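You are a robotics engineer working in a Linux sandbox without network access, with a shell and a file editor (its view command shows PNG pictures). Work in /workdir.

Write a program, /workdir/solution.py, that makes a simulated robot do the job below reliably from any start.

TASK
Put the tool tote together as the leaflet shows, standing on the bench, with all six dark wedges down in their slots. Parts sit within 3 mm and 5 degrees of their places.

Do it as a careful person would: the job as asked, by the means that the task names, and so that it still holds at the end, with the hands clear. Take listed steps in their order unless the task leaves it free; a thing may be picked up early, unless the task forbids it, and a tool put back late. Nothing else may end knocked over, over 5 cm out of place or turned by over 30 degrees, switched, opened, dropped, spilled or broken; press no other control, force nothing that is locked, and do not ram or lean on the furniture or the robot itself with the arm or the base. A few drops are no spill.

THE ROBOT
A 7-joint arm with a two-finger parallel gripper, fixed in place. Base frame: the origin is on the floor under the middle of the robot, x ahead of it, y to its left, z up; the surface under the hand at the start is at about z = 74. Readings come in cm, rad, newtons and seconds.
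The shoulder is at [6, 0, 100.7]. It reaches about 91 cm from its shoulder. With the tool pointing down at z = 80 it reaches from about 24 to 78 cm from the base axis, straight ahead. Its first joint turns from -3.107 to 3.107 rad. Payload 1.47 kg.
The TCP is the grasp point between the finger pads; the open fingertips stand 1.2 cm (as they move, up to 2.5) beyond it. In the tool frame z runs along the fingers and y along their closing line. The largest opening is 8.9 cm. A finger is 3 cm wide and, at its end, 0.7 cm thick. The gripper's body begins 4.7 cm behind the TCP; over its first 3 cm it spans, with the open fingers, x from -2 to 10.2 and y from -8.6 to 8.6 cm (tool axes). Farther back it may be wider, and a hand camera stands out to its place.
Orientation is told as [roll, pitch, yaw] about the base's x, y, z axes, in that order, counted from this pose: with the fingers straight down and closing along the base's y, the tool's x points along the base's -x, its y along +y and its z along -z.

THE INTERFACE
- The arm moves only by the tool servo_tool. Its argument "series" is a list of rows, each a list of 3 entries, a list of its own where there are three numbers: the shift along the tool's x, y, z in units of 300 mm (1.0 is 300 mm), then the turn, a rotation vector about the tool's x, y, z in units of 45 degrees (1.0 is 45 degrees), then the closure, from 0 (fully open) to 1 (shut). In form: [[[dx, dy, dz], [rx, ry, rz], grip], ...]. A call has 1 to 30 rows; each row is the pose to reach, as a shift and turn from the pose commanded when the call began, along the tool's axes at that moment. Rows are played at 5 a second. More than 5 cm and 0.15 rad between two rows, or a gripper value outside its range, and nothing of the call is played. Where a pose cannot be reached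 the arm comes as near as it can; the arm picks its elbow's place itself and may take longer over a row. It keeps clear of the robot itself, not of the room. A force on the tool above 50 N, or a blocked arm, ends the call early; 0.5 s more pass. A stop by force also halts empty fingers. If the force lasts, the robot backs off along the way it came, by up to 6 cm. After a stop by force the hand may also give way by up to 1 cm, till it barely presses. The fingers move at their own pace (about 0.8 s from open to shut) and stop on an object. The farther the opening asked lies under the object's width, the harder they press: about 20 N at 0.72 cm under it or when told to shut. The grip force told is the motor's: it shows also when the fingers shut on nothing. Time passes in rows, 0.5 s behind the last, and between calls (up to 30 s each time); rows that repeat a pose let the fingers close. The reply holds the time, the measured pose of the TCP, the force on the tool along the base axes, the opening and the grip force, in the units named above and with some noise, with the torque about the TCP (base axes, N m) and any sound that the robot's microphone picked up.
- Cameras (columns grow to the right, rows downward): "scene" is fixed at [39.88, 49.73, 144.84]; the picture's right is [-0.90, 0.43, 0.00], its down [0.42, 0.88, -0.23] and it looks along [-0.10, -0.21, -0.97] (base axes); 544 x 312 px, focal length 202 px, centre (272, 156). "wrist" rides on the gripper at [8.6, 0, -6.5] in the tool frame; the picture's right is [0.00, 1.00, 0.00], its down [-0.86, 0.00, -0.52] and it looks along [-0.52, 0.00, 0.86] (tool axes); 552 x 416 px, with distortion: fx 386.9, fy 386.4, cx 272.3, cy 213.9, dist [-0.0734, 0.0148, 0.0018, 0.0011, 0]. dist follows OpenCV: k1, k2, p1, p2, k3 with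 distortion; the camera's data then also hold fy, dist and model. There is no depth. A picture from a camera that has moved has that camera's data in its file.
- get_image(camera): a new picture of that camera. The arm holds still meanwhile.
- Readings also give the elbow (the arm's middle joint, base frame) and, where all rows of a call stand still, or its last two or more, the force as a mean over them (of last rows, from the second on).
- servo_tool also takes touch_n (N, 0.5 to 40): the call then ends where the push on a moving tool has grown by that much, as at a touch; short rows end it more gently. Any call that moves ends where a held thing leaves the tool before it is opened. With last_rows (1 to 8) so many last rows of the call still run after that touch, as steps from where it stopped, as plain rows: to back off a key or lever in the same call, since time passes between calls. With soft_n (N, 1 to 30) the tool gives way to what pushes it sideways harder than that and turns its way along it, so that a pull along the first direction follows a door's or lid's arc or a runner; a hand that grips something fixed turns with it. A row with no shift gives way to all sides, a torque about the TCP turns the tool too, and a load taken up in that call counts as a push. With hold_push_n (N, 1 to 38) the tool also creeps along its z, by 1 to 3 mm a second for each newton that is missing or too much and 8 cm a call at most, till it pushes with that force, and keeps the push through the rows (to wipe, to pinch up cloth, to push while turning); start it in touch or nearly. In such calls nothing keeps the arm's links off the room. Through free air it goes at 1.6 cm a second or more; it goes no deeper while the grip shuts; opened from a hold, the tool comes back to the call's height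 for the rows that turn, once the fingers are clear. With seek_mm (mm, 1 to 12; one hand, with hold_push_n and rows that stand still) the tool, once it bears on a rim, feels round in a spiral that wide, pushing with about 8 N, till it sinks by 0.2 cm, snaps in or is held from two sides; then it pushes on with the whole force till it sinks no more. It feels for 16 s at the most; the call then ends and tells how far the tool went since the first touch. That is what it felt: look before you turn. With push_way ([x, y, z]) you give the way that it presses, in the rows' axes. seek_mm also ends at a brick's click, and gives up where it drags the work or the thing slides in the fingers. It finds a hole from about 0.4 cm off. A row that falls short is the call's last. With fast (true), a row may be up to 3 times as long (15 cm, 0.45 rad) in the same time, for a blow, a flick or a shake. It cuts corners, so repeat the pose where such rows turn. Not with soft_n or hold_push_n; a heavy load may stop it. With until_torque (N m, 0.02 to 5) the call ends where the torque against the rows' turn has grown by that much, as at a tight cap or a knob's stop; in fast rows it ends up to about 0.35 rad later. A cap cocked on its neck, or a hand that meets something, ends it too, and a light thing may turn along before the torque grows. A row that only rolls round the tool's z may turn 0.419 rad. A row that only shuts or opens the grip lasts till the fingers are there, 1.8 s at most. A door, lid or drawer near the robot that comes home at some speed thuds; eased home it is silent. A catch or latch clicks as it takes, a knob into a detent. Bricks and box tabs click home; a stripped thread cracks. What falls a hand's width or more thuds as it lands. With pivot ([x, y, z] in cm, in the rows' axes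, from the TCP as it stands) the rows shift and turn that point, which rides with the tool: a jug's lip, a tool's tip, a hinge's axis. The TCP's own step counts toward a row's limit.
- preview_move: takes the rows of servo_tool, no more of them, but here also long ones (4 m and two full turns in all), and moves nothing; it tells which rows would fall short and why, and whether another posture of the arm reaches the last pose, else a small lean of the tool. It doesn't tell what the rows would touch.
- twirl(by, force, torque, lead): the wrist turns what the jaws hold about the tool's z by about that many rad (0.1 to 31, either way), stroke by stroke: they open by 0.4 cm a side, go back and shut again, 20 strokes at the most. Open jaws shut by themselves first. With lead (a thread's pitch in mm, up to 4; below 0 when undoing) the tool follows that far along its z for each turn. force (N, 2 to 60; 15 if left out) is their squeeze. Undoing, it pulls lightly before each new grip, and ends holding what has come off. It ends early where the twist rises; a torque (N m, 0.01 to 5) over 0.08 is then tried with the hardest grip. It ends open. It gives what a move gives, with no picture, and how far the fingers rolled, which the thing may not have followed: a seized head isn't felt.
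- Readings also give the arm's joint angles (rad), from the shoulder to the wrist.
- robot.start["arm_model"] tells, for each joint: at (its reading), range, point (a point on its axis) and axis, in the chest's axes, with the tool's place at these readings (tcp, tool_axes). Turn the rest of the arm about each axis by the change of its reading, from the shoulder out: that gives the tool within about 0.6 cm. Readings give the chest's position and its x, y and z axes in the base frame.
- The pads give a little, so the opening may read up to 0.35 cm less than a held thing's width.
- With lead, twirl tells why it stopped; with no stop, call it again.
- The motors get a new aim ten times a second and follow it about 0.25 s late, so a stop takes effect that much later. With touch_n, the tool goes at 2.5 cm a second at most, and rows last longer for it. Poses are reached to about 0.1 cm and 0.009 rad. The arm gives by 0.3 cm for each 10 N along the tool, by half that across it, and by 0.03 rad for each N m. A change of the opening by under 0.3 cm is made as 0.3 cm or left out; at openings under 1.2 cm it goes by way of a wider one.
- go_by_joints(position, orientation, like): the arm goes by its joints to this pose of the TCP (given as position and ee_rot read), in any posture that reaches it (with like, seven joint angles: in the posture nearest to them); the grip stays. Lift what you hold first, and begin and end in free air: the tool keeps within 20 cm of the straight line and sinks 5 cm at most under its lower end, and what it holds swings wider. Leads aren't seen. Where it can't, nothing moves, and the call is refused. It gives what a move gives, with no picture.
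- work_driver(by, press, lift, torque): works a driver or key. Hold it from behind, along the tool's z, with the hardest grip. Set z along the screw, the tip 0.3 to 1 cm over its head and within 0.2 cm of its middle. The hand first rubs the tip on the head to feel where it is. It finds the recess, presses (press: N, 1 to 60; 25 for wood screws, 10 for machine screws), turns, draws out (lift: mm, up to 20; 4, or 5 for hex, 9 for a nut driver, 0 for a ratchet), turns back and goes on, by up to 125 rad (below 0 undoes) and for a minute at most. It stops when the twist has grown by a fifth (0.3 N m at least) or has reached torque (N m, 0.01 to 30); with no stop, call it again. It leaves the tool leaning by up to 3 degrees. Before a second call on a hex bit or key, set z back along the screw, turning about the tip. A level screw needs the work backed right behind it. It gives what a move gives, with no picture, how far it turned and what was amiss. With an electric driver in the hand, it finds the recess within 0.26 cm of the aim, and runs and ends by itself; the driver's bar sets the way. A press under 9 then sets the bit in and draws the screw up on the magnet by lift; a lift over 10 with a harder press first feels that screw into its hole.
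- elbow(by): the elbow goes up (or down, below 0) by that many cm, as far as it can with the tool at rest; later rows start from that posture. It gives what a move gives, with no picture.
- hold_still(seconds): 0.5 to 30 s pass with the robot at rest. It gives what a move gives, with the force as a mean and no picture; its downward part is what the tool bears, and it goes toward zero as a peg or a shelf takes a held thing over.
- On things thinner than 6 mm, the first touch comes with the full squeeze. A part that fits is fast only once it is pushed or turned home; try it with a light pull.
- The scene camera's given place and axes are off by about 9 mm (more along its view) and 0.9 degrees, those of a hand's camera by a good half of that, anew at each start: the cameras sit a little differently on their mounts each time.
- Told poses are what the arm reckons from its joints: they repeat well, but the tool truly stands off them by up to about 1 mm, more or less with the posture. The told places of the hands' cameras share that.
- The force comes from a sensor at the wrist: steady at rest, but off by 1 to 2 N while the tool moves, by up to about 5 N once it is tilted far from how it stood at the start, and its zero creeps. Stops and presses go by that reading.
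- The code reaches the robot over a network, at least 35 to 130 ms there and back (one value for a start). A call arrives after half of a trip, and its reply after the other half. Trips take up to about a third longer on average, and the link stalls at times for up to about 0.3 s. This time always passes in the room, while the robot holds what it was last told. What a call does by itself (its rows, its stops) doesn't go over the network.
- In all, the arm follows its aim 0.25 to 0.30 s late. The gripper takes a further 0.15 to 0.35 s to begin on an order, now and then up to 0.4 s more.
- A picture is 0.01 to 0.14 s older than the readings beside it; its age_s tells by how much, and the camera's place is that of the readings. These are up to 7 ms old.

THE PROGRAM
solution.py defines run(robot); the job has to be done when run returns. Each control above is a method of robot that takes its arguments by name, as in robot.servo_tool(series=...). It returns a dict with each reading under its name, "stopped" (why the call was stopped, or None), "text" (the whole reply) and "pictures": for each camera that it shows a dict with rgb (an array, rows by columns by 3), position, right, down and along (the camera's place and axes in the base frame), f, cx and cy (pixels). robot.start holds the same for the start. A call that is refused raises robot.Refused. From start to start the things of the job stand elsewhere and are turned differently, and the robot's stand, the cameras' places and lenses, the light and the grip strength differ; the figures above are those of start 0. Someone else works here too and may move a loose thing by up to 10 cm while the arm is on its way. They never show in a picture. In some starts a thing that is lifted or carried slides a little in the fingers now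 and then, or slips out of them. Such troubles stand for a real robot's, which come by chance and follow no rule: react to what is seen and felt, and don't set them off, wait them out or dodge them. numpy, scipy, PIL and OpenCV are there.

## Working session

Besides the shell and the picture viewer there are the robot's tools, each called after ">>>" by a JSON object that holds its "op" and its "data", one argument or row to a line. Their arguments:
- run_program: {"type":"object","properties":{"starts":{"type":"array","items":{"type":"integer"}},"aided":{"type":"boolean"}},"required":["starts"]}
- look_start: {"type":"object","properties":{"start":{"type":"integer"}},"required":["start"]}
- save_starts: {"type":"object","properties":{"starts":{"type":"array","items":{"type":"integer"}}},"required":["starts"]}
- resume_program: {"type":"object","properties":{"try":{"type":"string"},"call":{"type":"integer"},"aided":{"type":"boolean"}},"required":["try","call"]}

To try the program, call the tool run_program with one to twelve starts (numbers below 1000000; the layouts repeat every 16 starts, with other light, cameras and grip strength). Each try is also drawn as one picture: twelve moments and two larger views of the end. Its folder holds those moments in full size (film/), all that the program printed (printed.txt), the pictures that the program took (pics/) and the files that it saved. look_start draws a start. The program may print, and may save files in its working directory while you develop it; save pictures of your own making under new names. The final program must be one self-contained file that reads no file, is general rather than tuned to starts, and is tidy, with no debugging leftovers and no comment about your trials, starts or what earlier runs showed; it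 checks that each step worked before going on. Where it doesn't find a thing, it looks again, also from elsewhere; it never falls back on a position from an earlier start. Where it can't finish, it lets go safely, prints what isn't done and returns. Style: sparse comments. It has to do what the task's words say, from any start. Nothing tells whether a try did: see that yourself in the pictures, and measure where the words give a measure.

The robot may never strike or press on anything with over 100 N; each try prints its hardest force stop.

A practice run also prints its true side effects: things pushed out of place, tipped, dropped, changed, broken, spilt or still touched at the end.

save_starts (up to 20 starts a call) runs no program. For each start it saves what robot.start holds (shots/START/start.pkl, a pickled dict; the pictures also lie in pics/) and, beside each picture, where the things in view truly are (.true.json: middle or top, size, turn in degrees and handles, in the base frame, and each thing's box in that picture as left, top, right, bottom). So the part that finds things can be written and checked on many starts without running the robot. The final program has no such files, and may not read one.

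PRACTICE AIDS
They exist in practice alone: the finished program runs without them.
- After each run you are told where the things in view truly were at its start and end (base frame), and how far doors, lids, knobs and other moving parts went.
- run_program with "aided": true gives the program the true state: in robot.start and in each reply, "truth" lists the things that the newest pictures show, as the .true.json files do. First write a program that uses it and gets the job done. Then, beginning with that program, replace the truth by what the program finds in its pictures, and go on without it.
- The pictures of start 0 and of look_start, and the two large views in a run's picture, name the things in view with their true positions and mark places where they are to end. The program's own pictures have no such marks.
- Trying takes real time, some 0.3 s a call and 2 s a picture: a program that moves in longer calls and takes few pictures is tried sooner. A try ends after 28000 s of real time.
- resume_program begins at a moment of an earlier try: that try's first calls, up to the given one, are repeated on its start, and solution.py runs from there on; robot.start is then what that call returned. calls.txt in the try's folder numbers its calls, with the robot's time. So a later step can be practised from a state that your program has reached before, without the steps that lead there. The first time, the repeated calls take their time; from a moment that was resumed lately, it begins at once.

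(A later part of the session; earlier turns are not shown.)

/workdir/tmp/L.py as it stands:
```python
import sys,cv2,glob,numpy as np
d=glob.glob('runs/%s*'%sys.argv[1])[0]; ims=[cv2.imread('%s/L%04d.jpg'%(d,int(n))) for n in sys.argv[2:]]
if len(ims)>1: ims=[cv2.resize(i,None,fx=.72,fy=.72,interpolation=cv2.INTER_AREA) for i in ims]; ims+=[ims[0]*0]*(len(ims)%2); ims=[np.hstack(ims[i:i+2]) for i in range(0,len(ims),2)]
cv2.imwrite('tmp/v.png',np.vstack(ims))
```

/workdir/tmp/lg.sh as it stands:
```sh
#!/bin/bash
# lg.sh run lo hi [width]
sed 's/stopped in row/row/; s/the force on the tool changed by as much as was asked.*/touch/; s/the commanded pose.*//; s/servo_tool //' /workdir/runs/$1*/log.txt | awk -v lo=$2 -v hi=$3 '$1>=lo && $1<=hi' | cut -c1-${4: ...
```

```bash
cd /workdir; cat src/45_lookout.py
```

```text
# ---------------------------------------------------------------- finding things

STOCK = {BOTTOM: 1, LEAFLET: 1, END: 2, SIDE: 2, STAND: 1, HANDLE: 1, DIVIDER: 2, WEDGE: 6}
# Spots to look at (ahead of the bottom and to its left), with the view's azimuth and slant.
FIRST_TOUR = [(12, -12, -0.8, 0.8), (12, -36, -1.0, 0.55), (-2, -40, -1.9, 0.1), (-10, -26, -2.4, 0.32),
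              (0, 0, -1.9, 0.55), (-8, 0, 3.1, 0.1), (0, 0, 1.9, 0.55), (-12, 28, 2.4, 0.32), (0, 34, 1.6, 0.1),
              (10, 28, 1.0, 0.55), (10, 10, 0.8, 0.8)]
SECOND_TOUR = [(-22, 30, 2.4, 0.55), (-24, -5, 3.1, 0.32), (-14, -45, -1.9, 0.55), (5, -52, -1.2, 0.55)]
THIRD_TOUR = [(24, -30, -0.6, 0.55), (22, 0, 0.4, 0.32), (20, 25, 0.8, 0.55), (-5, 42, 1.6, 0.55), (0, 0, 2.4, 0.1)]

AT_REST = np.array([0.1, 0.1, 0.005, 0.0003, 0.0003, 0.02])
AS_A_WHOLE = np.array([0.3, 0.3, 0.03, 0.0007, 0.0007, 0.03])
IN_PLAY = np.array([0.02, 0.02, 0.002, 0.0002, 0.001, 0.003])
IN_HOLES = np.array([0.3, 0.001, 0.001, 0.0001, 0.0001, 0.0001])
GUIDED = np.array([0.008, 0.008, 0.1, 0.0003, 0.0003, 0.002])
IN_HAND = np.array([0.05, 0.02, 0.03, 0.003, 0.005, 0.003])
JUST_TAKEN = np.array([0.05, 0.02, 0.001, 0.003, 0.0001, 0.003])
SAGGED = np.array([0.001, 0.02, 1.5, 0.003, 0.0001, 0.003])
SWUNG = np.array([0.001, 0.02, 0.001, 0.003, 0.4, 0.003])
KNOCKED = np.array([1.5, 0.02, 1.5, 0.003, 0.4, 0.003])
PAD_RADIUS = 2.1  # how far out the pads' friction acts against a turn


def levelled(T, z):
    return shift(*T[:2, 3], z) @ spin(heading(T[:3, 0]) * Z)


def between_pads(hold, before):
    """The new hold, freed of those changes that the pads do not allow."""
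    off = hold @ inv(before)
    return shift(off[:3, 3] * [1, 0, 1]) @ spin(rotvec(off) * Y) @ before


def best_of(fits):
    return max(fits, key=lambda fit: fit.merit)


class Lookout(Bench):
    """Finds the things on the bench and keeps track of them."""
    tote_seen = False

    def rough_bottom(self):
        view = View(self.arm.robot.get_image(camera='scene')['pictures']['scene'], Camera())
        grid = floor_grid((15, -60), (90, 80), 0.7)
        uv, framed = view.project(at_height(grid, self.level))
        near = np.abs(norm(grid - self.arm.shoulder[:2]) - 54) < 26
        view.camera.bench = bench_colour(sample(view.colour, uv)[framed & near])
        evidence = evidence_for(BOTTOM, [view], [], grid, self.level)
        T = template_peaks(BOTTOM, BOTTOM.rests[0], evidence, grid, near, 1)[0][1]
        return self.facing(shift(0, 0, self.level) @ T)

    def facing(self, T):
        """The bottom's pose, turned so that x points away from the robot."""
        away = T[:2, 1] @ (T[:3, 3] - self.arm.shoulder)[:2] > 0
        return T @ spin((QUARTER if away else -QUARTER) * Z)

    def tour(self, frame, stops):
        return [view for u, v, azimuth, slant in stops
                for view in self.view(carry(frame, [u, v, 0]), 42, heading(frame[:, 0]) + azimuth, slant)]

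    def find_bottom(self, frame, views):
        grid = carry(frame, at_height(floor_grid((-15, -30), (15, 30), 1.0), 0))
        colours = [sample(view.colour, uv)[framed] for view in views for uv, framed in [view.project(grid)]]
        self.arm.camera.bench = bench_colour(np.concatenate(colours))
        for fit in search(BOTTOM, views, [], frame[:3, 3], 35, BOTTOM.rests):
            bottom = Thing(BOTTOM, fit.T)
            self.arm.camera.offset = np.eye(4)
            rise = calibrate(self.arm.camera, [bottom], views, WIDE)
            if Fit([bottom], views, [], spans=(2, 2)).score > 0.55:
                self.level += rise
                return bottom
        self.arm.camera.offset = np.eye(4)

    def hunt(self, shape, views, find):
        """The pose of one more thing of this shape among the fits that find(views) gives, or None.

        Doubtful finds get a closer look.
        """
        for k in range(4):
            fits = find(views)
            top = max((fit.score for fit in fits), default=0)
            if top < (0.35 if k < 3 else 0.55 - 0.06 * self.unrest):
                return None
            fit = best_of(fit for fit in fits if fit.score > top - 0.08)
            if k == 3 or (fit.score > 0.72 and fit.count > 8 * shape.radius + 40):
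                return fit.T
            middle = carry(fit.T, shape.middle)
            views += self.view(middle, 22 if shape is WEDGE else 36,
                               heading(middle - self.arm.shoulder) + (1.6, -1.6, 0)[k], 0.2)

    def take_stock(self, frame, views, any_way_up):
        spot = carry(frame, (0, -5, 0))
        for shape, number in STOCK.items():
            rests = shape.rests if any_way_up else shape.rests[:1]
            while len(self.of(shape)) < number:
                T = leaflet_pose(views, frame) if shape is LEAFLET else self.hunt(
                    shape, views, lambda views: search(shape, views, self.things, spot, 62, rests))
                if T is None:
                    break
                self.things.append(Thing(shape, T))
        return len(self.things) == sum(STOCK.values())

    def survey(self):
        arm, bottom, views = self.arm, None, []
        self.floor = 27
        arm.move(shift(0, 0, max(0, self.level + 33 - arm.T[2, 3])) @ arm.T, 2)
        for _ in range(3):
            frame = self.rough_bottom()
            outward = unit((frame[:3, 3] - arm.shoulder) * [1, 1, 0])
            arm.by_joints(shift(*(arm.shoulder + 42 * outward)[:2], self.level + 35)
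                          @ spin((heading(outward) - 0.9) * Z) @ DOWN)
            self.set_outline(carry(frame, box(-14, 14, -30, 28, 0, 0)), frame[:, 0])
            views += self.tour(frame, FIRST_TOUR)
            bottom = self.find_bottom(frame, views)
            if bottom:
                break
        else:
            raise Trouble('the bottom is not to be seen')
        self.bottom, self.things = bottom, [bottom]
        frame = self.facing(bottom.T)
        for later, stops in enumerate(([], SECOND_TOUR, THIRD_TOUR)):
            views += self.tour(frame, stops)
            if self.take_stock(frame, views, later == 2):
                break
        parts = [thing for thing in self.things if thing.shape is not LEAFLET]
        self.level += calibrate(arm.camera, parts, views, (4, 3, 2, 2))
        self.set_outline(self.corners(), frame[:, 0])
        self.floor = 0

    def corners(self):
        return np.concatenate([thing.corners for thing in self.things])

    def find_missing(self):
        frame, self.floor = self.facing(self.bottom.T), 18
        views = self.tour(frame, THIRD_TOUR + SECOND_TOUR[::-1] + FIRST_TOUR)
        self.take_stock(frame, views, False) or self.take_stock(frame, views, True)
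        self.widen_fence(self.corners())
        self.floor = 0

    def tote(self):
        return [thing for thing in self.things if thing.seat or thing is self.bottom]

    def move_tote(self, move):
        for thing in self.tote():
            thing.T = rigid(move @ thing.T)

    def refit(self, things, views, close, far):
        """Fits things near where they were, and farther off if they are not seen there."""
        fit = Fit(things, views, self.things, close, spans=NEAR)
        if fit.score < 0.65 and fit.count > 8:
            wide = Fit(things, views, self.things, far, spans=WIDE)
            if wide.score > max(fit.score + 0.12, 0.5) and wide.total > 1.1 * fit.total:
                return wide
        return fit

    def pads_frame(self, tool):
        """The middle of the pads' patch on the held thing, with y across the pads and z upward between them."""
        pad, closing = carry(tool, PAD), tool[:3, 1]
        depths = self.held.shape.distance(carry(inv(self.held.T), pad))
        up = unit(Z - closing[2] * closing)
        return pose(np.c_[np.cross(closing, up), closing, up], pad[depths <= max(0, depths.min())].mean(0))

    def track_held(self, view, just_taken=False):
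        """Follows the held thing. Its weight may draw it down between the pads, and swing it if it is held off centre.

        A board is seen edge on, which tells little of its pitch: so it is taken to move in this way only.
        """
        thing, others = self.held, [other for other in self.things if other is not self.held]
        thing.T = view.tool @ self.first_hold
        pads = self.pads_frame(view.tool)
        lever = carry(inv(pads), thing.middle)[0]
        bite = carry(inv(pads), thing.corners)[:, 2].max() - carry(inv(pads) @ view.tool, PAD)[:, 2].min()
        swings = abs(lever) > 0.4
        pivot = pads @ shift(-PAD_RADIUS ** 2 / lever * X) if swings else pads

        def fitted(spread, about, spans, move=np.eye(4)):
            return Fit([Thing(thing.shape, about @ move @ inv(about) @ thing.T)], [view], others, spread, about, spans)

        def slid(sag, spans):
            move = spin(sag / carry(inv(pivot), thing.middle)[0] * Y) if swings else shift(-sag * Z)
            return fitted(np.maximum(SWUNG if swings else SAGGED, 0 if edge_on else IN_HAND), pivot, spans, move)

        edge_on = thing.shape in (SIDE, DIVIDER) and self.width < 2
        if edge_on:
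            fit = first = fitted(JUST_TAKEN, pads, NEAR) if just_taken else slid(0, NEAR)
        else:
            fit = first = fitted(IN_HAND, pads, NEAR)
        if fit.score < 0.85 and not just_taken:
            sunk = [slid(sag, WIDE[3:]) for sag in np.arange(0, min(bite, 3.6) + abs(lever) / 2, 0.45)]
            fit = best_of([fit] + [other for other in sunk if other.score > 0.5 and other.merit > 1.2 * fit.merit
                                   and carry(other.T, thing.shape.middle)[2] < thing.middle[2] - 0.1])
        if fit.score < (0.55 if thing.shape is not WEDGE else 0 if fit is first else 0.75):
            knocked = [fitted(KNOCKED, pads, WIDE[2:], shift(-sag * Z) @ spin(turn * Y))
                       for sag in np.arange(0, min(bite, 3.6), 1.2) for turn in (0, -0.25, 0.25)]
            fit = best_of([fit] + [other for other in knocked if other.score > 0.66 and other.merit > 1.3 * fit.merit])
        if thing.shape is HANDLE:
            fit = lengthwise(fit, [view], others)
        if fit.score > 0.35:
            self.hold = inv(view.tool) @ fit.T
            if just_taken or fit is not first or thing.shape.apart(fit.T, thing.T) > 0.25:
                self.first_hold = between_pads(self.hold, self.first_hold)
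        thing.T = view.tool @ self.hold

    def lean_ends(self, angle):
        for end in self.tote():
            if end.shape is END:
                upright = levelled(end.T, self.bottom.T[2, 3])
                end.T = spin_about(upright[:3, 3], angle * self.bottom.T[:3, 1]) @ upright

    def track_tote(self, views):
        """Follows the tote as a whole, then each part in its play. The bar can make the ends lean."""
        bottom, fits = self.bottom, {}
        self.move_tote(levelled(bottom.T, self.level) @ inv(bottom.T))
        for lean in (0, 0.022, -0.022, 0.045, -0.045) if len(self.tote()) > 10 else (0,):
            self.lean_ends(lean)
            fits[lean] = self.refit(self.tote(), views, AS_A_WHOLE, ON_BENCH)
            if fits[0].score > 0.75 or fits[0].count < 50:
                break
        lean = max(fits, key=lambda lean: fits[lean].merit)
        fit = fits[lean]
        self.lean_ends(lean)
        self.tote_seen = fit.count > 50 and fit.score > 0.45
        if self.tote_seen:
            self.move_tote(fit.move)
            for thing in self.tote():
                fit = Fit([thing], views, self.things, IN_PLAY, thing.T, (4, 3, 2, 2))
                if fit.count > 25 and fit.score > 0.5:
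                    thing.T = fit.T
        elif fit.count > 55 and fit.score < (0.35 if fit.count > 150 else 0.15):
            bottom.lost = True

    def review(self, views):
        """Brings all that the pictures show up to date."""
        self.track_tote(views)
        for thing in self.things:
            if thing not in [self.held, *self.tote()] and thing.shape is not LEAFLET and not thing.lost:
                at_rest = abs(thing.corners[:, 2].min() - self.level) < 0.5 and any(
                    np.abs((rest @ twin)[2, :3] - thing.T[2, :3]).max() < 0.02
                    for rest in thing.shape.rests for twin in thing.shape.twins)
                fit = self.refit([thing], views, *((AT_REST, ON_BENCH) if at_rest else (ANYHOW / 5, ANYHOW)))
                if thing.shape is HANDLE:
                    fit = lengthwise(fit, views, self.things)
                if fit.count > 15 and fit.score > 0.6:
                    thing.T = fit.T
                elif fit.count > 25 + 3 * thing.shape.radius and fit.score < 0.3:
                    thing.lost = True

    def look(self, just_taken=False):
        view = self.arm.picture()
        if self.held:
            self.track_held(view, just_taken)
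        self.review([view])
        return view

    def tote_candidates(self, spot, radius, views):
        """Fits of the tote as far as it is built, standing within radius of a spot."""
        bottom, tote = self.bottom, self.tote()
        others = [other for other in self.things if other not in tote and not other.lost]
        body = Solid(np.concatenate([carry(inv(bottom.T) @ part.T, part.shape.blocks) for part in tote]))
        body.twins = BOTTOM.twins[:1]
        grid = floor_grid(spot[:2] - radius - 20, spot[:2] + radius + 20, 0.5)
        woods = [evidence_for(shape, views, others, grid, self.level) for shape in {part.shape for part in tote} - {SIDE, HANDLE}]
        peaks = template_peaks(body, np.eye(4), lambda z: np.minimum(1, sum(wood(z) for wood in woods)), grid,
                               norm(grid - spot[:2]) < radius, 4)
        moves = [max((shift(self.level * Z) @ T @ twin @ inv(bottom.T) for twin in BOTTOM.twins), key=np.trace) for _, T in peaks]
        return [Fit([Thing(part.shape, move @ part.T) for part in tote], views, others, spans=WIDE[:4] + WIDE)
                for move in moves]

    def candidates(self, shape, guesses, spot, radius, views):
        """Fits of the shape at some guessed poses, on the bench round a spot, and failing these, anywhere near it."""
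        if shape is BOTTOM:
            return self.tote_candidates(spot, radius, views)
        others = [other for other in self.things if not other.lost]

        def fitted(poses, spans=WIDE):
            fits = (Fit([Thing(shape, T)], views, others, ANYHOW, shift(carry(T, shape.middle)), spans) for T in poses)
            return [fit for fit in fits if fit.count > 20 and carry(fit.T, shape.hull)[:, 2].min() > self.level - 0.3
                    and all(overlap(shape, fit.T, other) < 0.25 for other in others)]

        fits = search(shape, views, others, spot, radius, shape.rests) + fitted(guesses)
        if radius < 30 and all(fit.score < 0.75 for fit in fits):
            poses = tumbled_poses(shape, views, others, spot, min(radius, 18))
            flips = [spin_about(shape.middle, np.pi * axis) for axis in (X, Y, Z) if len(shape.twins) < 4]
            fits += fitted(poses + [T @ flip for T in poses[:1] for flip in flips])
        for _ in range(3):  # in the shade colours mislead, so doubtful fits are also sought by their edges alone
            best = sorted(fits, key=lambda fit: -fit.score)[:3]
            if best and 0.35 < best[0].score < 0.65:
                fits += fitted([fit.T @ shift(self.dice.normal(0, 0.3, 3))
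                                @ spin_about(shape.middle, self.dice.normal(0, 0.5 / shape.radius, 3))
                                for fit in best * 4], NEAR)
        return fits

    def find_tote_from_above(self):
        """With something in the hand, only a look from higher up is to be had."""
        self.rise(self.arm.T[2, 3] + 12)
        view = self.look()
        if not self.tote_seen:
            fit = best_of(self.tote_candidates(self.bottom.middle, 15, [view]))
            if fit.score > 0.55 and fit.count > 80:
                self.move_tote(fit.T @ inv(self.bottom.T))

    def find_again(self, thing, guesses):
        """Looks for a lost thing in ever wider circles. Returns the pictures."""
        spot, views = np.r_[thing.middle[:2], self.level], []
        azimuth, frame = heading(spot - self.arm.shoulder), self.facing(self.bottom.T)
        guesses, self.floor = [T for T in [thing.T, *guesses] if norm(T[:3, 3] - spot) < 30], 18
        try:
            for radius, turns in ((15, (1.5, -1.5, 0)), (28, (2.4, -2.4, 0.7)), (70, ())):
                for turn in turns:
                    views += self.view(spot + 2 * Z, 34 if radius < 20 else 44, azimuth + turn, 0.45)
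                if not turns:
                    views += self.tour(frame, FIRST_TOUR + SECOND_TOUR)
                T = self.hunt(thing.shape, views, functools.partial(self.candidates, thing.shape, guesses, spot, radius))
                if T is not None:
                    break
            else:
                raise Trouble(f'a {thing.shape.name} is not to be seen')
        finally:
            self.floor = 0
        if thing is self.bottom:
            self.move_tote(T @ inv(thing.T))
        else:
            thing.T = T
        thing.lost = False
        self.widen_fence(thing.corners)
        return views
```

```bash
cd /workdir; export OMP_NUM_THREADS=1; ls runs/029_start252 | head -60; bash tmp/lg.sh 029_start252 40 135 220; python3 tmp/L.py 029_start252 59 84 113; cat tmp/ck.py
```

```text
K0033.pkl
K0036.pkl
K0038.pkl
K0049.pkl
K0053.pkl
K0056.pkl
K0059.pkl
K0061.pkl
K0066.pkl
K0070.pkl
K0074.pkl
K0079.pkl
K0084.pkl
K0088.pkl
K0094.pkl
K0111.pkl
K0113.pkl
K0115.pkl
K0124.pkl
K0127.pkl
K0130.pkl
K0131.pkl
K0133.pkl
K0138.pkl
K0152.pkl
K0154.pkl
K0156.pkl
K0167.pkl
K0170.pkl
K0173.pkl
K0176.pkl
K0178.pkl
K0184.pkl
K0190.pkl
K0195.pkl
K0208.pkl
K0210.pkl
K0212.pkl
K0223.pkl
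K0226.pkl
K0229.pkl
K0232.pkl
K0234.pkl
K0236.pkl
K0238.pkl
K0246.pkl
K0257.pkl
K0261.pkl
K0264.pkl
K0268.pkl
K0270.pkl
K0272.pkl
K0274.pkl
K0283.pkl
K0294.pkl
K0298.pkl
K0301.pkl
K0306.pkl
K0308.pkl
K0310.pkl
  46   creep False steps 6 of 2.5 F [-0.9, -1.1, -1.1, -1.2, -1.2, -0.9, 0.5]
  49 look  tote 0.53/12 [44.93, 37.11, 73.97]  
  49 == next end done 0 clock 128.4 cpu 40
  49 take end [25.6, 51.9, 82.1] G [0.0, 0.0, 16.65] tilt 0.0 w 1.4 goal 0.0
  53 look  tote 0.85/49 [44.93, 37.11, 73.97]  
  56 look held 0.89/302 d[0.07, 0.01, -0.12] r[0.001, 0.001, 0.002] tote 0.79/48 [44.93, 37.11, 73.97]  
  56   opening 1.4
  56   route low 15 6 top 7.9
  59 look held 0.18/302 d[0.07, 0.01, -0.12] r[0.001, 0.001, 0.002] left 6.26 miss [[0.3, 6.3, 79.2], [-0.3, 6.3, 79.1]] rot [-0.001, 0.004, 0.011] tote 0.86/97 [44.92, 37.11, 73.95]  
  59   route short 0 6 top 6.9
  61 look held 0.17/302 d[0.07, 0.01, -0.12] r[0.001, 0.001, 0.002] left 5.76 miss [[0.1, 1.2, 20.8], [-0.1, 1.2, 20.9]] rot [0.002, 0.005, 0.004] tote 0.85/108 [44.92, 37.09, 73.94]  
  61 align 4.0 0
  65   creep False steps 2 of 0.7 F [16.7, 17.7, 19.2]
  66 look held 0.09/283 d[0.07, 0.01, -0.12] r[0.001, 0.001, 0.002] left 4.48 miss [[-0.1, -7.4, 17.1], [0.1, -7.4, 15.9]] rot [-0.023, -0.011, -0.005] tote 0.88/101 [44.88, 37.1, 73.95]  
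  69   creep False steps 1 of 0.7 F [14.9, 17.0]
  70 look held 0.09/288 d[0.07, 0.01, -0.12] r[0.001, 0.001, 0.002] left 4.33 miss [[-0.1, -6.3, 15.5], [0.1, -6.3, 14.7]] rot [-0.016, -0.002, -0.004] tote 0.90/102 [44.91, 37.11, 73.93]  
  73   creep False steps 1 of 0.7 F [13.4, 15.4]
  74 look held 0.10/288 d[0.07, 0.01, -0.12] r[0.001, 0.001, 0.002] left 4.41 miss [[0.0, -5.4, 14.0], [-0.0, -5.4, 13.2]] rot [-0.014, -0.009, 0.001] tote 0.86/102 [44.91, 37.09, 73.94]  
  78   creep False steps 2 of 0.7 F [12.0, 12.2, 14.4]
  79 look held 0.10/310 d[0.07, 0.01, -0.12] r[0.001, 0.001, 0.002] left 4.42 miss [[0.1, -4.4, 12.5], [-0.1, -4.4, 12.1]] rot [-0.007, -0.009, 0.003] tote 0.86/103 [44.9, 37.09, 73.93]  
  83   creep False steps 2 of 0.7 F [10.6, 11.4, 13.0]
  84 look held 0.11/308 d[0.07, 0.01, -0.12] r[0.001, 0.001, 0.002] left 4.45 miss [[0.0, -4.5, 11.3], [-0.0, -4.5, 10.7]] rot [-0.011, -0.013, 0.001] tote 0.89/104 [44.87, 37.08, 73.94]  
  87   creep False steps 1 of 0.7 F [8.5, 10.7]
  88 look held 0.13/288 d[0.07, 0.01, -0.12] r[0.001, 0.001, 0.002] left 4.57 miss [[0.1, -3.1, 10.6], [-0.1, -3.1, 10.0]] rot [-0.012, -0.009, 0.004] tote 0.89/107 [44.9, 37.09, 73.93]  
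  93   creep False steps 3 of 0.7 F [9.4, 10.7, 10.9, 13.5]
  94 look held 0.29/280 d[0.07, 0.01, -0.12] r[0.001, 0.001, 0.002] left 4.67 miss [[0.2, -2.2, 9.6], [-0.2, -2.2, 9.2]] rot [-0.009, -0.011, 0.009] tote 0.88/110 [44.89, 37.13, 73.94]  
 110   creep True steps 15 of 1.47 F [2.9, 3.1, 3.3, 3.3, 3.2, 3.1, 3.1, 3.1, 3.0, 2.9, 3.1, 2.8, 2.8, 2.8, 2.6, 2.6]
 111 look held 0.11/315 d[0.07, 0.01, -0.12] r[0.001, 0.001, 0.002] left 3.22 miss [[0.2, -2.4, 8.9], [-0.2, -2.4, 8.4]] rot [-0.01, -0.016, 0.008] tote 0.91/88 [44.91, 37.12, 73.94]  
 111 advance 0.3
 111 withdraw
 112 TROUBLE the end sticks
 113 look held 0.80/302 d[-0.05, 0.01, 0.5] r[0.006, -0.012, 0.003] left 5.47 miss [[0.1, 1.0, 0.9], [-0.1, 1.0, 1.3]] rot [0.007, -0.003, 0.004] tote 0.89/111 [44.89, 37.1, 73.93]  
 113 set_down
 113   route short 0 4 top 2.5
 115 look held 0.87/302 d[-0.05, 0.01, 0.51] r[0.005, -0.007, 0.003] left 5.38 miss [[0.0, 2.0, 24.5], [-0.0, 2.0, 24.5]] rot [-0.001, 0.002, 0.002] tote 0.87/107 [44.93, 37.09, 73.94]  
 121   creep False steps 4 of 2.5 F [-1.6, -1.6, -1.5, -1.5, -0.7]
 124 look  tote 0.85/102 [44.92, 37.11, 73.95]  
 124 == next end done 0 clock 247.1 cpu 58
 124 take end [36.0, 50.5, 82.2] G [0.0, 0.0, 16.65] tilt 0.0 w 1.4 goal 0.0
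 127 look  tote 0.84/101 [44.92, 37.09, 73.95]  
 130 look held 0.89/303 d[-0.04, 0.01, 0.03] r[0.003, 0.005, 0.002] tote 0.87/112 [44.89, 37.09, 73.93]  
 130   opening 1.4
 130   route short 0 3 top 2.1
 131 look held 0.88/303 d[-0.04, 0.01, 0.03] r[0.003, 0.005, 0.003] left 5.41 miss [[0.1, 1.2, 0.5], [-0.1, 1.2, 0.5]] rot [-0.001, -0.003, 0.003] tote 0.88/113 [44.89, 37.09, 73.93]  
 131   route short 0 3 top 2.1
 133 look held 0.83/298 d[-0.05, 0.01, 0.04] r[0.001, 0.005, 0.002] left 5.86 miss [[0.1, 0.2, 20.9], [-0.1, 0.2, 20.9]] rot [0.0, -0.001, 0.003] tote 0.88/108 [44.93, 37.11, 73.93]  
 133 align 4.0 0
# load checkpoints and pictures of a run
import sys,glob,json,os
src=open('/workdir/solution.py').read(); exec(src)
from PIL import Image
class _Fake: n=0
_S['r']=_Fake(); _log=lambda *a:print(*a)
def rundir(k): return glob.glob('/workdir/runs/%s*'%k)[0]
def job(k,n):
    d=rundir(k); f='%s/K%04d.pkl'%(d,n)
    return _load(f if os.path.exists(f) else '%s/S%04d.pkl'%(d,n))
def picfiles(k):
    d=rundir(k); calls=[l.split() for l in open(d+'/calls.txt')]
    ns=[int(c[0]) for c in calls if 'get_image' in c]; fs=sorted(glob.glob(d+'/pics/*.png'),key=lambda f:int(os.path.basename(f).split('_')[0]))
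    return dict(zip(ns[::-1],fs[::-1]))
def view(k,n,j,opening=None):
    f=picfiles(k)[n]; p=json.load(open(f[:-4]+'.json')); p['rgb']=np.asarray(Image.open(f).convert('RGB'))
    return View(p,j.arm.camera,j.arm.opening if opening is None else opening)
```

View /workdir/tmp/v.png

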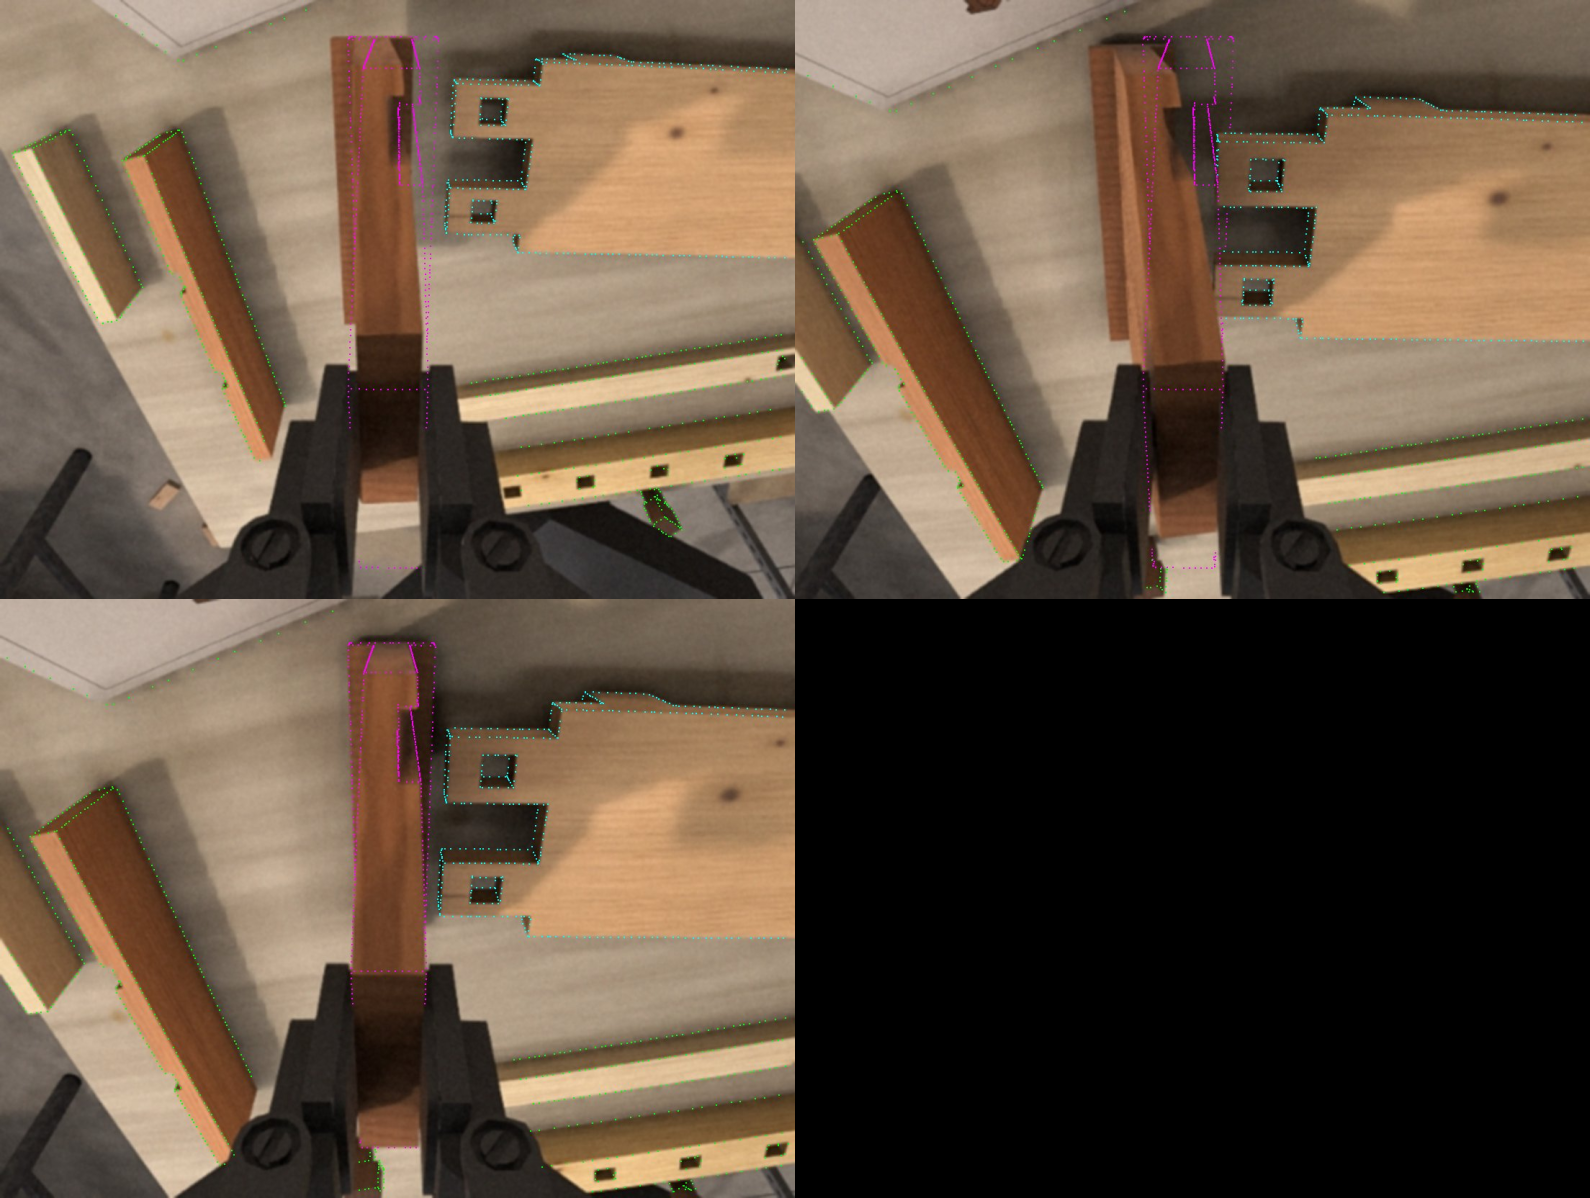

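```bash
cd /workdir; cat src/20_vision.py
```

```text
# ---------------------------------------------------------------- vision

CAMERA = pose(Rotation.from_matrix([[0, -0.8558, -0.5172], [1, 0, 0], [0, -0.5172, 0.8558]]).as_matrix(),
              (8.63, 0, -6.41))
# Mean and spread of log(R/G), log(G/B) and log(G), counted from the bench's colour.
TONES = {
    'bench': [((0, 0, 0), (.02, .022, .2)), ((.02, .03, -.55), (.025, .035, .3))],
    'grey': [((-.035, -.12, -.2), (.04, .05, .8))],
    'paper': [((-.045, -.1, .33), (.025, .035, .15))],
    'beech': [((.14, .165, .09), (.02, .027, .16)), ((.17, .21, -.55), (.045, .06, .35))],
    'cherry': [((.28, .22, -.2), (.035, .04, .22)), ((.35, .31, -.7), (.06, .08, .45))],
    'pine': [((.02, .063, .27), (.02, .02, .14)), ((.075, .145, -.35), (.035, .05, .27)),
             ((.14, .19, -.45), (.04, .04, .2))],
    'walnut': [((.2, .06, -.87), (.03, .03, .18)), ((.22, .14, -1.2), (.06, .07, .33))],
    'deal': [((.07, .175, .2), (.025, .027, .14)), ((.16, .32, -.55), (.05, .09, .35))],
}
WIDE = (20, 16, 12, 9, 7, 5, 4, 3, 2, 2)
NEAR = (6, 6, 5, 4, 3, 2, 2)
# How far things may be from where they are thought to be: three shifts and three turns.
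ON_BENCH = np.array([3, 3, 0.02, 0.0005, 0.0005, 0.5])
ANYHOW = np.array([0.3, 0.3, 0.3, 0.05, 0.05, 0.05])


def tip_reach(opening):
    return np.interp(opening, [0, 1.2, 2.7, 4.5, 6.7, 8.9], [2.45, 2.42, 2.36, 2.2, 1.8, 1.2])


def finger_blocks(opening, margin=0.0):
    y, tip, m = opening / 2, tip_reach(opening), margin
    return np.array(mirrored([box(-1.5 - m, 1.5 + m, y - m / 3, y + 0.75 + m, tip - 1.9, tip + m),
                              box(-1.5 - m, 1.5 + m, y - m / 3, y + 1.35 + m, -4.7, tip - 1.8 + m)], Y))


def sample(image, uv):
    flat = np.asarray(uv, np.float32).reshape(-1, 2)
    pad = -len(flat) % 512
    grid = np.r_[flat, np.zeros((pad, 2), np.float32)].reshape(-1, 512, 2)
    out = cv2.remap(image, grid, None, cv2.INTER_LINEAR, borderMode=cv2.BORDER_REPLICATE)
    return out.reshape(-1, *image.shape[2:])[:len(flat)].reshape(*uv.shape[:-1], *image.shape[2:])


def tone_shares(colour, burnt):
    """How well each pixel suits each tone. Where a channel is burnt out, its colour is only a lower bound."""
    like = dict.fromkeys(TONES, 0)
    for tone, modes in TONES.items():
        for mean, spread in modes:
            off = (colour - np.float32(mean)) / np.float32(spread)
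            off[burnt & (off < 0)] = 0
            like[tone] += (1 + np.einsum('ijk,ijk->ij', off, off) / 4) ** -4 / np.float32(np.prod(spread) ** 0.5)
    ground = like['bench'] + like['grey']
    rivals = 0.15 * (sum(like.values()) - ground)
    return {tone: l / (l + 0.01 + rivals + (ground - l if tone in ('bench', 'grey') else ground - 0.15 * l))
            for tone, l in like.items()}


class Camera:
    """What is learnt about a camera: how it sits on its mount and how it shows the bench."""

    def __init__(self):
        self.offset, self.bench = np.eye(4), None


class View:
    def __init__(self, picture, camera, opening=None):
        self.camera, self.opening = camera, opening
        axes = np.c_[picture['right'], picture['down'], picture['along']]
        self.told = pose(Rotation.from_matrix(axes).as_matrix(), picture['position'])
        self.tool = self.told @ inv(CAMERA)
        self.focal = np.array([picture['f'], picture.get('fy', picture['f'])])
        self.centre = np.array([picture['cx'], picture['cy']]) - 0.5
        self.dist = picture.get('dist', np.zeros(5))
        rgb = np.asarray(picture['rgb'], np.float32)
        self.size = np.array(rgb.shape[1::-1])
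        self.image = cv2.GaussianBlur(rgb, (0, 0), 0.6)
        log = np.log(cv2.GaussianBlur(rgb, (0, 0), 1.0) + 4)
        self.colour = np.dstack([log[..., 0] - log[..., 1], log[..., 1] - log[..., 2], log[..., 1]])
        self.shares = None

    @property
    def T(self):
        return self.told @ self.camera.offset

    def tone(self, name):
        if self.shares is None:
            colour = self.colour - self.camera.bench
            plain = (np.abs(colour) < [0.025, 0.03, 0.7]).all(2)
            if plain.mean() > 0.1:
                colour[..., 2] -= np.clip(np.percentile(colour[plain, 2], 60), -0.3, 0.3)
            self.shares = tone_shares(colour, self.image[..., [0, 1, 1]] > 250)
            self.shares['paper'] = cv2.morphologyEx(  # the drawings on it count as paper
                self.shares['paper'], cv2.MORPH_CLOSE, cv2.getStructuringElement(cv2.MORPH_CROSS, (91, 91)))
        return self.shares[name]

    def project(self, points):
        c = carry(inv(self.T), points)
        depth = np.maximum(c[..., 2], 1)
        x, y = c[..., 0] / depth, c[..., 1] / depth
        k1, k2, p1, p2, k3 = self.dist
        r2 = np.minimum(x * x + y * y, 2)
        gain = 1 + r2 * (k1 + r2 * (k2 + r2 * k3))
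        uv = np.stack([x * gain + 2 * p1 * x * y + p2 * (r2 + 2 * x * x),
                       y * gain + p1 * (r2 + 2 * y * y) + 2 * p2 * x * y], -1) * self.focal + self.centre
        return uv, (c[..., 2] > 3) & (uv > 4).all(-1) & (uv < self.size - 5).all(-1)

    def outline(self, blocks):
        mask = np.zeros(self.size[::-1], np.uint8)
        for block in blocks:
            if carry(inv(self.T), block)[:, 2].max() > 3:
                cv2.fillConvexPoly(mask, cv2.convexHull(self.project(block)[0].round().astype(np.int32)), 1)
        return mask

    def fingers(self):
        return [] if self.opening is None else carry(self.tool, finger_blocks(self.opening, 0.15))

    def visible(self, thing, others):
        """Indices of the edge points that this picture can show."""
        shape, T, eye = thing.shape, thing.T, self.T[:3, 3]
        index = np.nonzero(norm(carry(T, shape.edges) - eye) < shape.range)[0]
        index = index[self.project(carry(T, shape.edges[index]))[1]]
        lifted = shape.edges + 0.05 * shape.outward
        if len(index):
            index = index[~hidden(shape.normals, shape.offsets, lifted[index], carry(inv(T), eye))]
        if len(index) and self.opening is not None:
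            index = index[~hidden(*planes(self.fingers()), carry(T, lifted[index]), eye)]
        ray = carry(T, shape.middle) - eye
        for other in others:
            k = np.clip((other.middle - eye) @ ray / (ray @ ray), 0, 1)
            near = norm(eye + k * ray - other.middle) < other.shape.radius + k * shape.radius + 1
            if len(index) and near and other is not thing:
                back = inv(other.T)
                index = index[~hidden(other.shape.normals, other.shape.offsets,
                                      carry(back @ T, lifted[index]), carry(back, eye))]
        return index

    def match(self, shape, T, index, span):
        """Seeks each edge point across its edge: offset (px), weight, slope (px per cm), support, rim."""
        points, along, outward = carry(T, shape.edges[index]), *(
            v[index] @ T[:3, :3].T for v in (shape.along, shape.outward))
        rays = points - self.T[:3, 3]
        across = unit(np.cross(rays, along))
        across *= np.where((across * outward).sum(1) < 0, -1, 1)[:, None]
        rim = np.abs((unit(np.cross(across, along)) * outward).sum(1)) < shape.sharpness[index]
        uv, framed = self.project(points)
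        tangent = unit(self.project(points + 0.02 * along)[0] - uv)
        normal = tangent[:, ::-1] * [1, -1]
        gain = ((self.project(points + 0.02 * across)[0] - uv) * normal).sum(1) / 0.02
        normal *= np.sign(gain)[:, None]
        steps = np.arange(-span - 2.5, span + 2.6, 0.5)
        spots = uv[:, None] + normal[:, None] * steps[:, None]
        profile = sum(sample(self.image, spots + k * tangent[:, None]) for k in (-1.5, 0, 1.5)) / 3
        slope = norm(profile[:, 5:-3] - profile[:, 3:-5]) / np.sqrt(profile[:, 4:-4].mean(2) / 120 + 0.1)
        tone = sample(self.tone(shape.tone), spots)
        inner, outer, steps = tone[:, :-8], tone[:, 8:], steps[4:-4]
        fitting = np.where(rim[:, None], (0.15 + 0.85 * inner) * (1 - 0.6 * outer),
                           0.15 + 0.85 * np.minimum(inner, outer))
        if span > 6:  # from afar only the outline can be told from other edges
            fitting = rim[:, None] * np.clip(1.6 * inner, 0, 1) * np.clip(1 - 1.6 * outer, 0, 1)
        merit = slope / (slope + 15) * fitting * np.exp(-0.5 * (steps / (0.6 * span)) ** 2)
        merit = merit[:, 1:-1] * ((slope[:, 1:-1] > slope[:, :-2]) & (slope[:, 1:-1] >= slope[:, 2:]))
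        i, j = np.arange(len(index)), merit.argmax(1) + 1
        a, b, c = slope[i, j - 1], slope[i, j], slope[i, j + 1]
        found = framed & (merit.max(1) > 0)
        offset = np.where(found, steps[j] + 0.25 * (a - c) / np.minimum(a - 2 * b + c, -1e-6), span)
        weight = found * np.clip(b / 20, 0, 1) ** 2 * np.clip(fitting[i, j] * 2.5, 0, 1)
        support = found * np.clip((b - 3) / 7, 0, 1) * np.exp(-0.5 * (offset / np.maximum(0.9, 0.037 * np.abs(gain))) ** 2)
        support *= np.clip(0.2 + 2 * inner[i, j], 0, 1)
        shaded = outward[:, 2] < -0.4  # lower edges merge with the shadow
        weight *= np.where(shaded, 0.3, 1) / (1 + (offset / ((0.7 if span > 6 else 0.3) * span)) ** 2) ** 2
        return offset, weight, across * np.abs(gain)[:, None], support, rim & ~shaded


class Fit:
    """Draws the edges of things that move as one onto those in some pictures.

    spread holds what is known beforehand: three shifts and three turns, about the axes of the pose `about`.
    """

    def __init__(self, things, views, others, spread=ON_BENCH, about=None, spans=(6, 5, 4, 3, 2, 2), move=np.eye(4)):
        about = shift(things[0].T[:3, 3]) if about is None else about
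        others = [other for other in others if other not in things]
        back, stiffness = inv(about), np.diag(np.asarray(spread, float) ** -2)
        for step, span in enumerate(spans):
            if step in (0, len(spans) - 2):
                group = [Thing(thing.shape, move @ thing.T) for thing in things]
                seen = [(view, thing, view.visible(moved, others + group))
                        for view in views for thing, moved in zip(things, group)]
            so_far = back @ move @ about
            H, g = stiffness.copy(), -stiffness @ np.r_[so_far[:3, 3], rotvec(so_far)]
            support, rims = [np.zeros(0)], [np.zeros(0, bool)]
            for view, thing, index in seen:
                if len(index) > 3:
                    offset, weight, slope, good, rim = view.match(thing.shape, move @ thing.T, index, span)
                    slope = slope @ about[:3, :3]
                    J = np.c_[slope, np.cross(carry(back @ move @ thing.T, thing.shape.edges[index]), slope)]
                    H += J.T @ (J * weight[:, None])
                    g += J.T @ (weight * offset)
                    support.append(good)
                    rims.append(rim)
            change = np.linalg.solve(H, g)
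            move = rigid(about @ shift(change[:3]) @ spin(change[3:]) @ back @ move)
        support, rims = np.concatenate(support), np.concatenate(rims)
        self.move, self.T = move, rigid(move @ things[0].T)
        self.count, self.total = rims.sum(), support.sum()
        self.score = support[rims].sum() / (self.count + 3)
        self.merit = self.total * self.score


def lengthwise(fit, views, others):
    """A bar's long edges fit anywhere along it: this moves the fit to where the few edges across it do as well."""
    others = [other for other in others if other.shape is not HANDLE]

    def evidence(offset):
        bar, total = Thing(HANDLE, fit.T @ shift(offset * X)), -min(10, 12 * abs(offset))
        for view in views:
            index = view.visible(bar, others)
            if len(index):
                *_, support, rim = view.match(HANDLE, bar.T, index, 2)
                across = np.abs(HANDLE.along[index, 0]) < 0.5
                total += (support[across] - 0.3).sum() + 0.3 * (support[rim & ~across] - 0.45).sum()
        return total

    if fit.count < 20 or evidence(0) > 40 * len(views):
        return fit
    offset = max(np.arange(-75, 76) * 0.06, key=evidence)
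    return Fit([Thing(HANDLE, fit.T @ shift(offset * X))], views, others, ANYHOW / 10, spans=(3, 2, 2)) if offset else fit


def bench_colour(colours):
    """The commonest warm colour among these."""
    colours = colours[(colours[:, 0] > -0.05) & (colours[:, 1] > 0.02)]
    colours = colours[::max(1, len(colours) // 1500)] / [0.015, 0.02, 0.25]
    near = norm(colours[:, None] - colours) < 1.5
    return np.float32(np.median(colours[near[near.sum(1).argmax()]], 0) * [0.015, 0.02, 0.25])


def calibrate(camera, things, views, spans):
    """Fits the camera's offset together with the things' places. Returns how far the bench's height moved."""
    rise = 0.0
    for span in spans:
        n = 7 + 3 * len(things)
        H, g = np.diag(np.r_[[4.0] * 3, [1e4] * 3, 4.0, np.ones(n - 7)]), np.zeros(n)
        for view, (k, thing) in itertools.product(views, enumerate(things)):
            index = view.visible(thing, things)
            if len(index) < 10:
                continue
            offset, weight, slope, _, _ = view.match(thing.shape, thing.T, index, span)
            points = carry(thing.T, thing.shape.edges[index])
            local = slope @ view.T[:3, :3]
            J = np.zeros((len(index), n))
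            J[:, :7] = np.c_[-local, -np.cross(carry(inv(view.T), points), local), slope[:, 2]]
            J[:, 7 + 3 * k:10 + 3 * k] = np.c_[slope[:, :2], np.cross(points - thing.T[:3, 3], slope)[:, 2]]
            H += J.T @ (J * weight[:, None])
            g += J.T @ (weight * offset)
        change = np.linalg.solve(H, g)
        camera.offset = camera.offset @ shift(change[:3]) @ spin(change[3:6])
        for thing, (x, y, turn) in zip(things, change[7:].reshape(-1, 3)):
            thing.T = shift(x, y, change[6]) @ spin_about(thing.T[:3, 3], turn * Z) @ thing.T
        rise += change[6]
    return rise


def floor_grid(low, high, cell):
    return np.stack(np.meshgrid(*(np.arange(a, b, cell) for a, b in zip(low, high))), -1)


def at_height(grid, z):
    return np.concatenate([grid, np.full((*grid.shape[:-1], 1), z)], -1)


def same_both_ways(shape, T):
    return any(abs(rotvec(T @ twin @ inv(T))[2]) > 3 for twin in shape.twins)


def template_peaks(shape, rest, evidence, grid, allowed, count):
    """Allowed places on the grid where slices of the resting shape agree with evidence(height)."""
    cell = grid[0, 1, 0] - grid[0, 0, 0]
    hull = carry(rest, shape.hull)
    top, reach = hull[:, 2].max(), norm(hull[:, :2]).max()
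    half = int((reach + 1.5) / cell) + 1
    patch = floor_grid([-half * cell] * 2, [(half + 0.5) * cell] * 2, cell / 2)[:4 * half + 1, :4 * half + 1]
    layers = []
    for z in [top - 0.1, 0.55 * top, 0.2 * top][:3 if top > 2 else 1]:
        solid = shape.inside(carry(inv(rest), at_height(patch, z))).astype(np.float32)
        ring = cv2.dilate(solid, np.ones((2 * int(2 / cell) + 1,) * 2)) - cv2.dilate(solid, np.ones((3, 3)))
        kernel = solid / solid.sum() - (0.3 if layers else 0.7) * ring / ring.sum()
        layers.append((kernel * (0.5 if layers else 1), evidence(z)))
    halves = same_both_ways(shape, rest) or top > 5
    turns = np.arange(0, np.pi if halves else 2 * np.pi, min(0.26, 1.0 / reach))
    best, best_turn = np.full(grid.shape[:2], -9, np.float32), np.zeros(grid.shape[:2])
    for turn in turns:
        warp = cv2.getRotationMatrix2D((2 * half, 2 * half), -np.degrees(turn), 1)
        score = 0
        for kernel, layer in layers:
            turned = cv2.blur(cv2.warpAffine(kernel, warp, kernel.shape), (3, 3))[::2, ::2] * 4
            score = score + cv2.filter2D(layer, -1, turned, borderType=cv2.BORDER_CONSTANT)
        best_turn[score > best] = turn
        best = np.maximum(best, score)
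    best *= allowed * 2 / (len(layers) + 1)
    peaks = []
    for _ in range(count):
        cell_index = np.unravel_index(best.argmax(), best.shape)
        peaks.append((best[cell_index], shift(*grid[cell_index], 0) @ spin(best_turn[cell_index] * Z) @ rest))
        best[norm(grid - grid[cell_index]) < max(1.5, 0.4 * reach)] = -9
    return peaks


def evidence_for(shape, views, others, grid, level):
    """How far the pictures agree that the shape's colour is at some height over the grid."""
    maps = []
    for view in views:
        free = 1 - view.outline(view.fingers()).astype(np.float32)
        for other in others:
            covered = cv2.dilate(view.outline(carry(other.T, other.shape.blocks)), np.ones((5, 5)))
            free *= 1 - covered * (1 if other.shape is LEAFLET else np.minimum(1, 3 * view.tone(other.shape.tone)))
        maps.append(np.dstack([free * view.tone(shape.tone), free]))

    def evidence(z):
        total = np.zeros((*grid.shape[:2], 2))
        for view, both in zip(views, maps):
            uv, framed = view.project(at_height(grid, level + z))
            total = total + sample(both, uv) * framed[..., None]
        return (total[..., 0] / (total[..., 1] + 0.4)).astype(np.float32)

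    return evidence


def turned_round(shape, T):
    return spin_about(carry(T, shape.middle), np.pi * Z) @ T


def best_facing(shape, fit, views, others):
    """Some things look much the same both ways round: takes the way that shows more of their edges."""
    if same_both_ways(shape, fit.T):
        return fit
    spans = (3, 2, 2) if fit.score > 0.7 else WIDE
    other_way = Fit([Thing(shape, turned_round(shape, fit.T))], views, others, spans=spans)
    return max(fit, other_way, key=lambda f: f.total)


def overlap(shape, T, other):
    return other.shape.inside(carry(inv(other.T) @ T, shape.skin)).mean()


def tumbled_poses(shape, views, others, spot, radius, count=5):
    """Poses at any height and any way up in which the shape fills a space that has its colour in the pictures."""
    cell, reach, dice = 0.25 if shape is WEDGE else 0.4, radius + shape.radius, np.random.default_rng(0)
    grid = floor_grid(spot[:2] - reach, spot[:2] + reach, cell)
    evidence = evidence_for(shape, views, others, grid, spot[2])
    space = np.pad(np.array([evidence((k + 0.5) * cell).T for k in range(int(22 / cell))]).transpose(1, 2, 0) ** 3, 1)
    origin = np.r_[grid[0, 0] - cell, spot[2] - cell / 2]
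    cells = np.argwhere(space > 0.1)
    for other in others:
        near = cells[norm(origin + cells * cell - other.middle) < other.shape.radius]
        space[tuple(near[other.shape.inside(carry(inv(other.T), origin + near * cell))].T)] = 0
    cells = np.argwhere(space >= 0.5 * space.max())
    points = 0.95 * (dice.permutation(shape.skin)[:60] - shape.middle)

    def filled(middles, turns):
        index = ((middles[:, None] + points @ turns.transpose(0, 2, 1) - origin) / cell).round().astype(int)
        return space[tuple(np.clip(index, 0, np.array(space.shape) - 1).T)].mean(0)

    middles, turns = origin + dice.choice(cells, 20000) * cell, Rotation.random(20000, dice).as_matrix()
    scores = filled(middles, turns)
    for step in np.geomspace(1.2, 0.1, 80):
        keep = np.argsort(-scores)[:400]
        middles, turns, scores = middles[keep], turns[keep], scores[keep]
        sways = dice.normal(0, step, (400, 3)) / np.maximum(1, norm(np.cross(points[:, None], np.eye(3))).max(0))
        moved = middles + dice.normal(0, step / 2, (400, 3)), turns @ Rotation.from_rotvec(sways).as_matrix()
        better = filled(*moved) > scores
        middles[better], turns[better] = moved[0][better], moved[1][better]
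        scores = filled(middles, turns)
    found = []
    for k in np.argsort(-scores):
        T = pose(turns[k], middles[k]) @ shift(-shape.middle)
        if len(found) < count and all(shape.apart(T @ twin, other) > 1 for other in found for twin in shape.twins):
            found.append(T)
    return found


def search(shape, views, others, spot, radius, rests):
    """Fits of the shape where it may rest within radius of a spot and at its height, best first."""
    reach = radius + shape.radius + 2
    grid = floor_grid(spot[:2] - reach, spot[:2] + reach, 0.3 if shape is WEDGE else 0.4)
    evidence = functools.lru_cache(None)(evidence_for(shape, views, others, grid, spot[2]))
    allowed, fits = norm(grid - spot[:2]) < radius, []
    count = 12 if len(rests) == 1 else 3
    peaks = [peak for rest in rests for peak in template_peaks(shape, rest, evidence, grid, allowed, count)]
    for merit, T in sorted(peaks, key=lambda peak: -peak[0]):
        if merit > 0.12:
            fit = best_facing(shape, Fit([Thing(shape, shift(spot[2] * Z) @ T)], views, others, spans=WIDE), views, others)
            if fit.count > 20 and all(overlap(shape, fit.T, other) < 0.1 for other in others):
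                fits.append(fit)
                if fit.score > 0.8 and len(rests) == 1:
                    break
    return sorted(fits, key=lambda f: -f.score)


def leaflet_pose(views, frame):
    """The leaflet's pose behind the frame, where its face covers the paper in the pictures best, or None."""
    x, up = np.array(list(itertools.product((0, 3, 8, 14, 18, 20.3, 21.7, 24), (-3, -0.7, 0.7, 3, 7, 12, 18)))).T
    points = np.concatenate(mirrored([np.c_[x, -9.75 + 0.5 * up, np.maximum(0, 0.866 * up)]], X))
    inside = np.tile((x < 21) & (up > 0), 2)
    T, size = frame @ shift(28, 0, 0) @ spin(-QUARTER * Z), np.array([24, 14, 0.5])
    for counts in (25, 17, 11), (7, 7, 7), (7, 7, 7):
        steps = itertools.product(*(np.linspace(-most, most, n) for most, n in zip(size, counts)))
        poses = np.array([T @ shift(u, v, 0) @ spin(turn * Z) for u, v, turn in steps])
        paper = seen = 0
        for view in views:
            uv, framed = view.project(points @ poses[:, :3, :3].transpose(0, 2, 1) + poses[:, None, :3, 3])
            framed = framed * (1 - sample(view.outline(view.fingers()), uv))
            paper, seen = paper + framed * sample(view.tone('paper'), uv), seen + framed
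        share = (paper + 0.1) / (seen + 0.3)
        scores = share[:, inside].mean(1) - share[:, ~inside].mean(1)
        T, size = poses[scores.argmax()], 3 * size / (np.array(counts) - 1)
    return Fit([Thing(LEAFLET, T)], views, [], spans=WIDE).T if scores.max() > 0.35 else None
```

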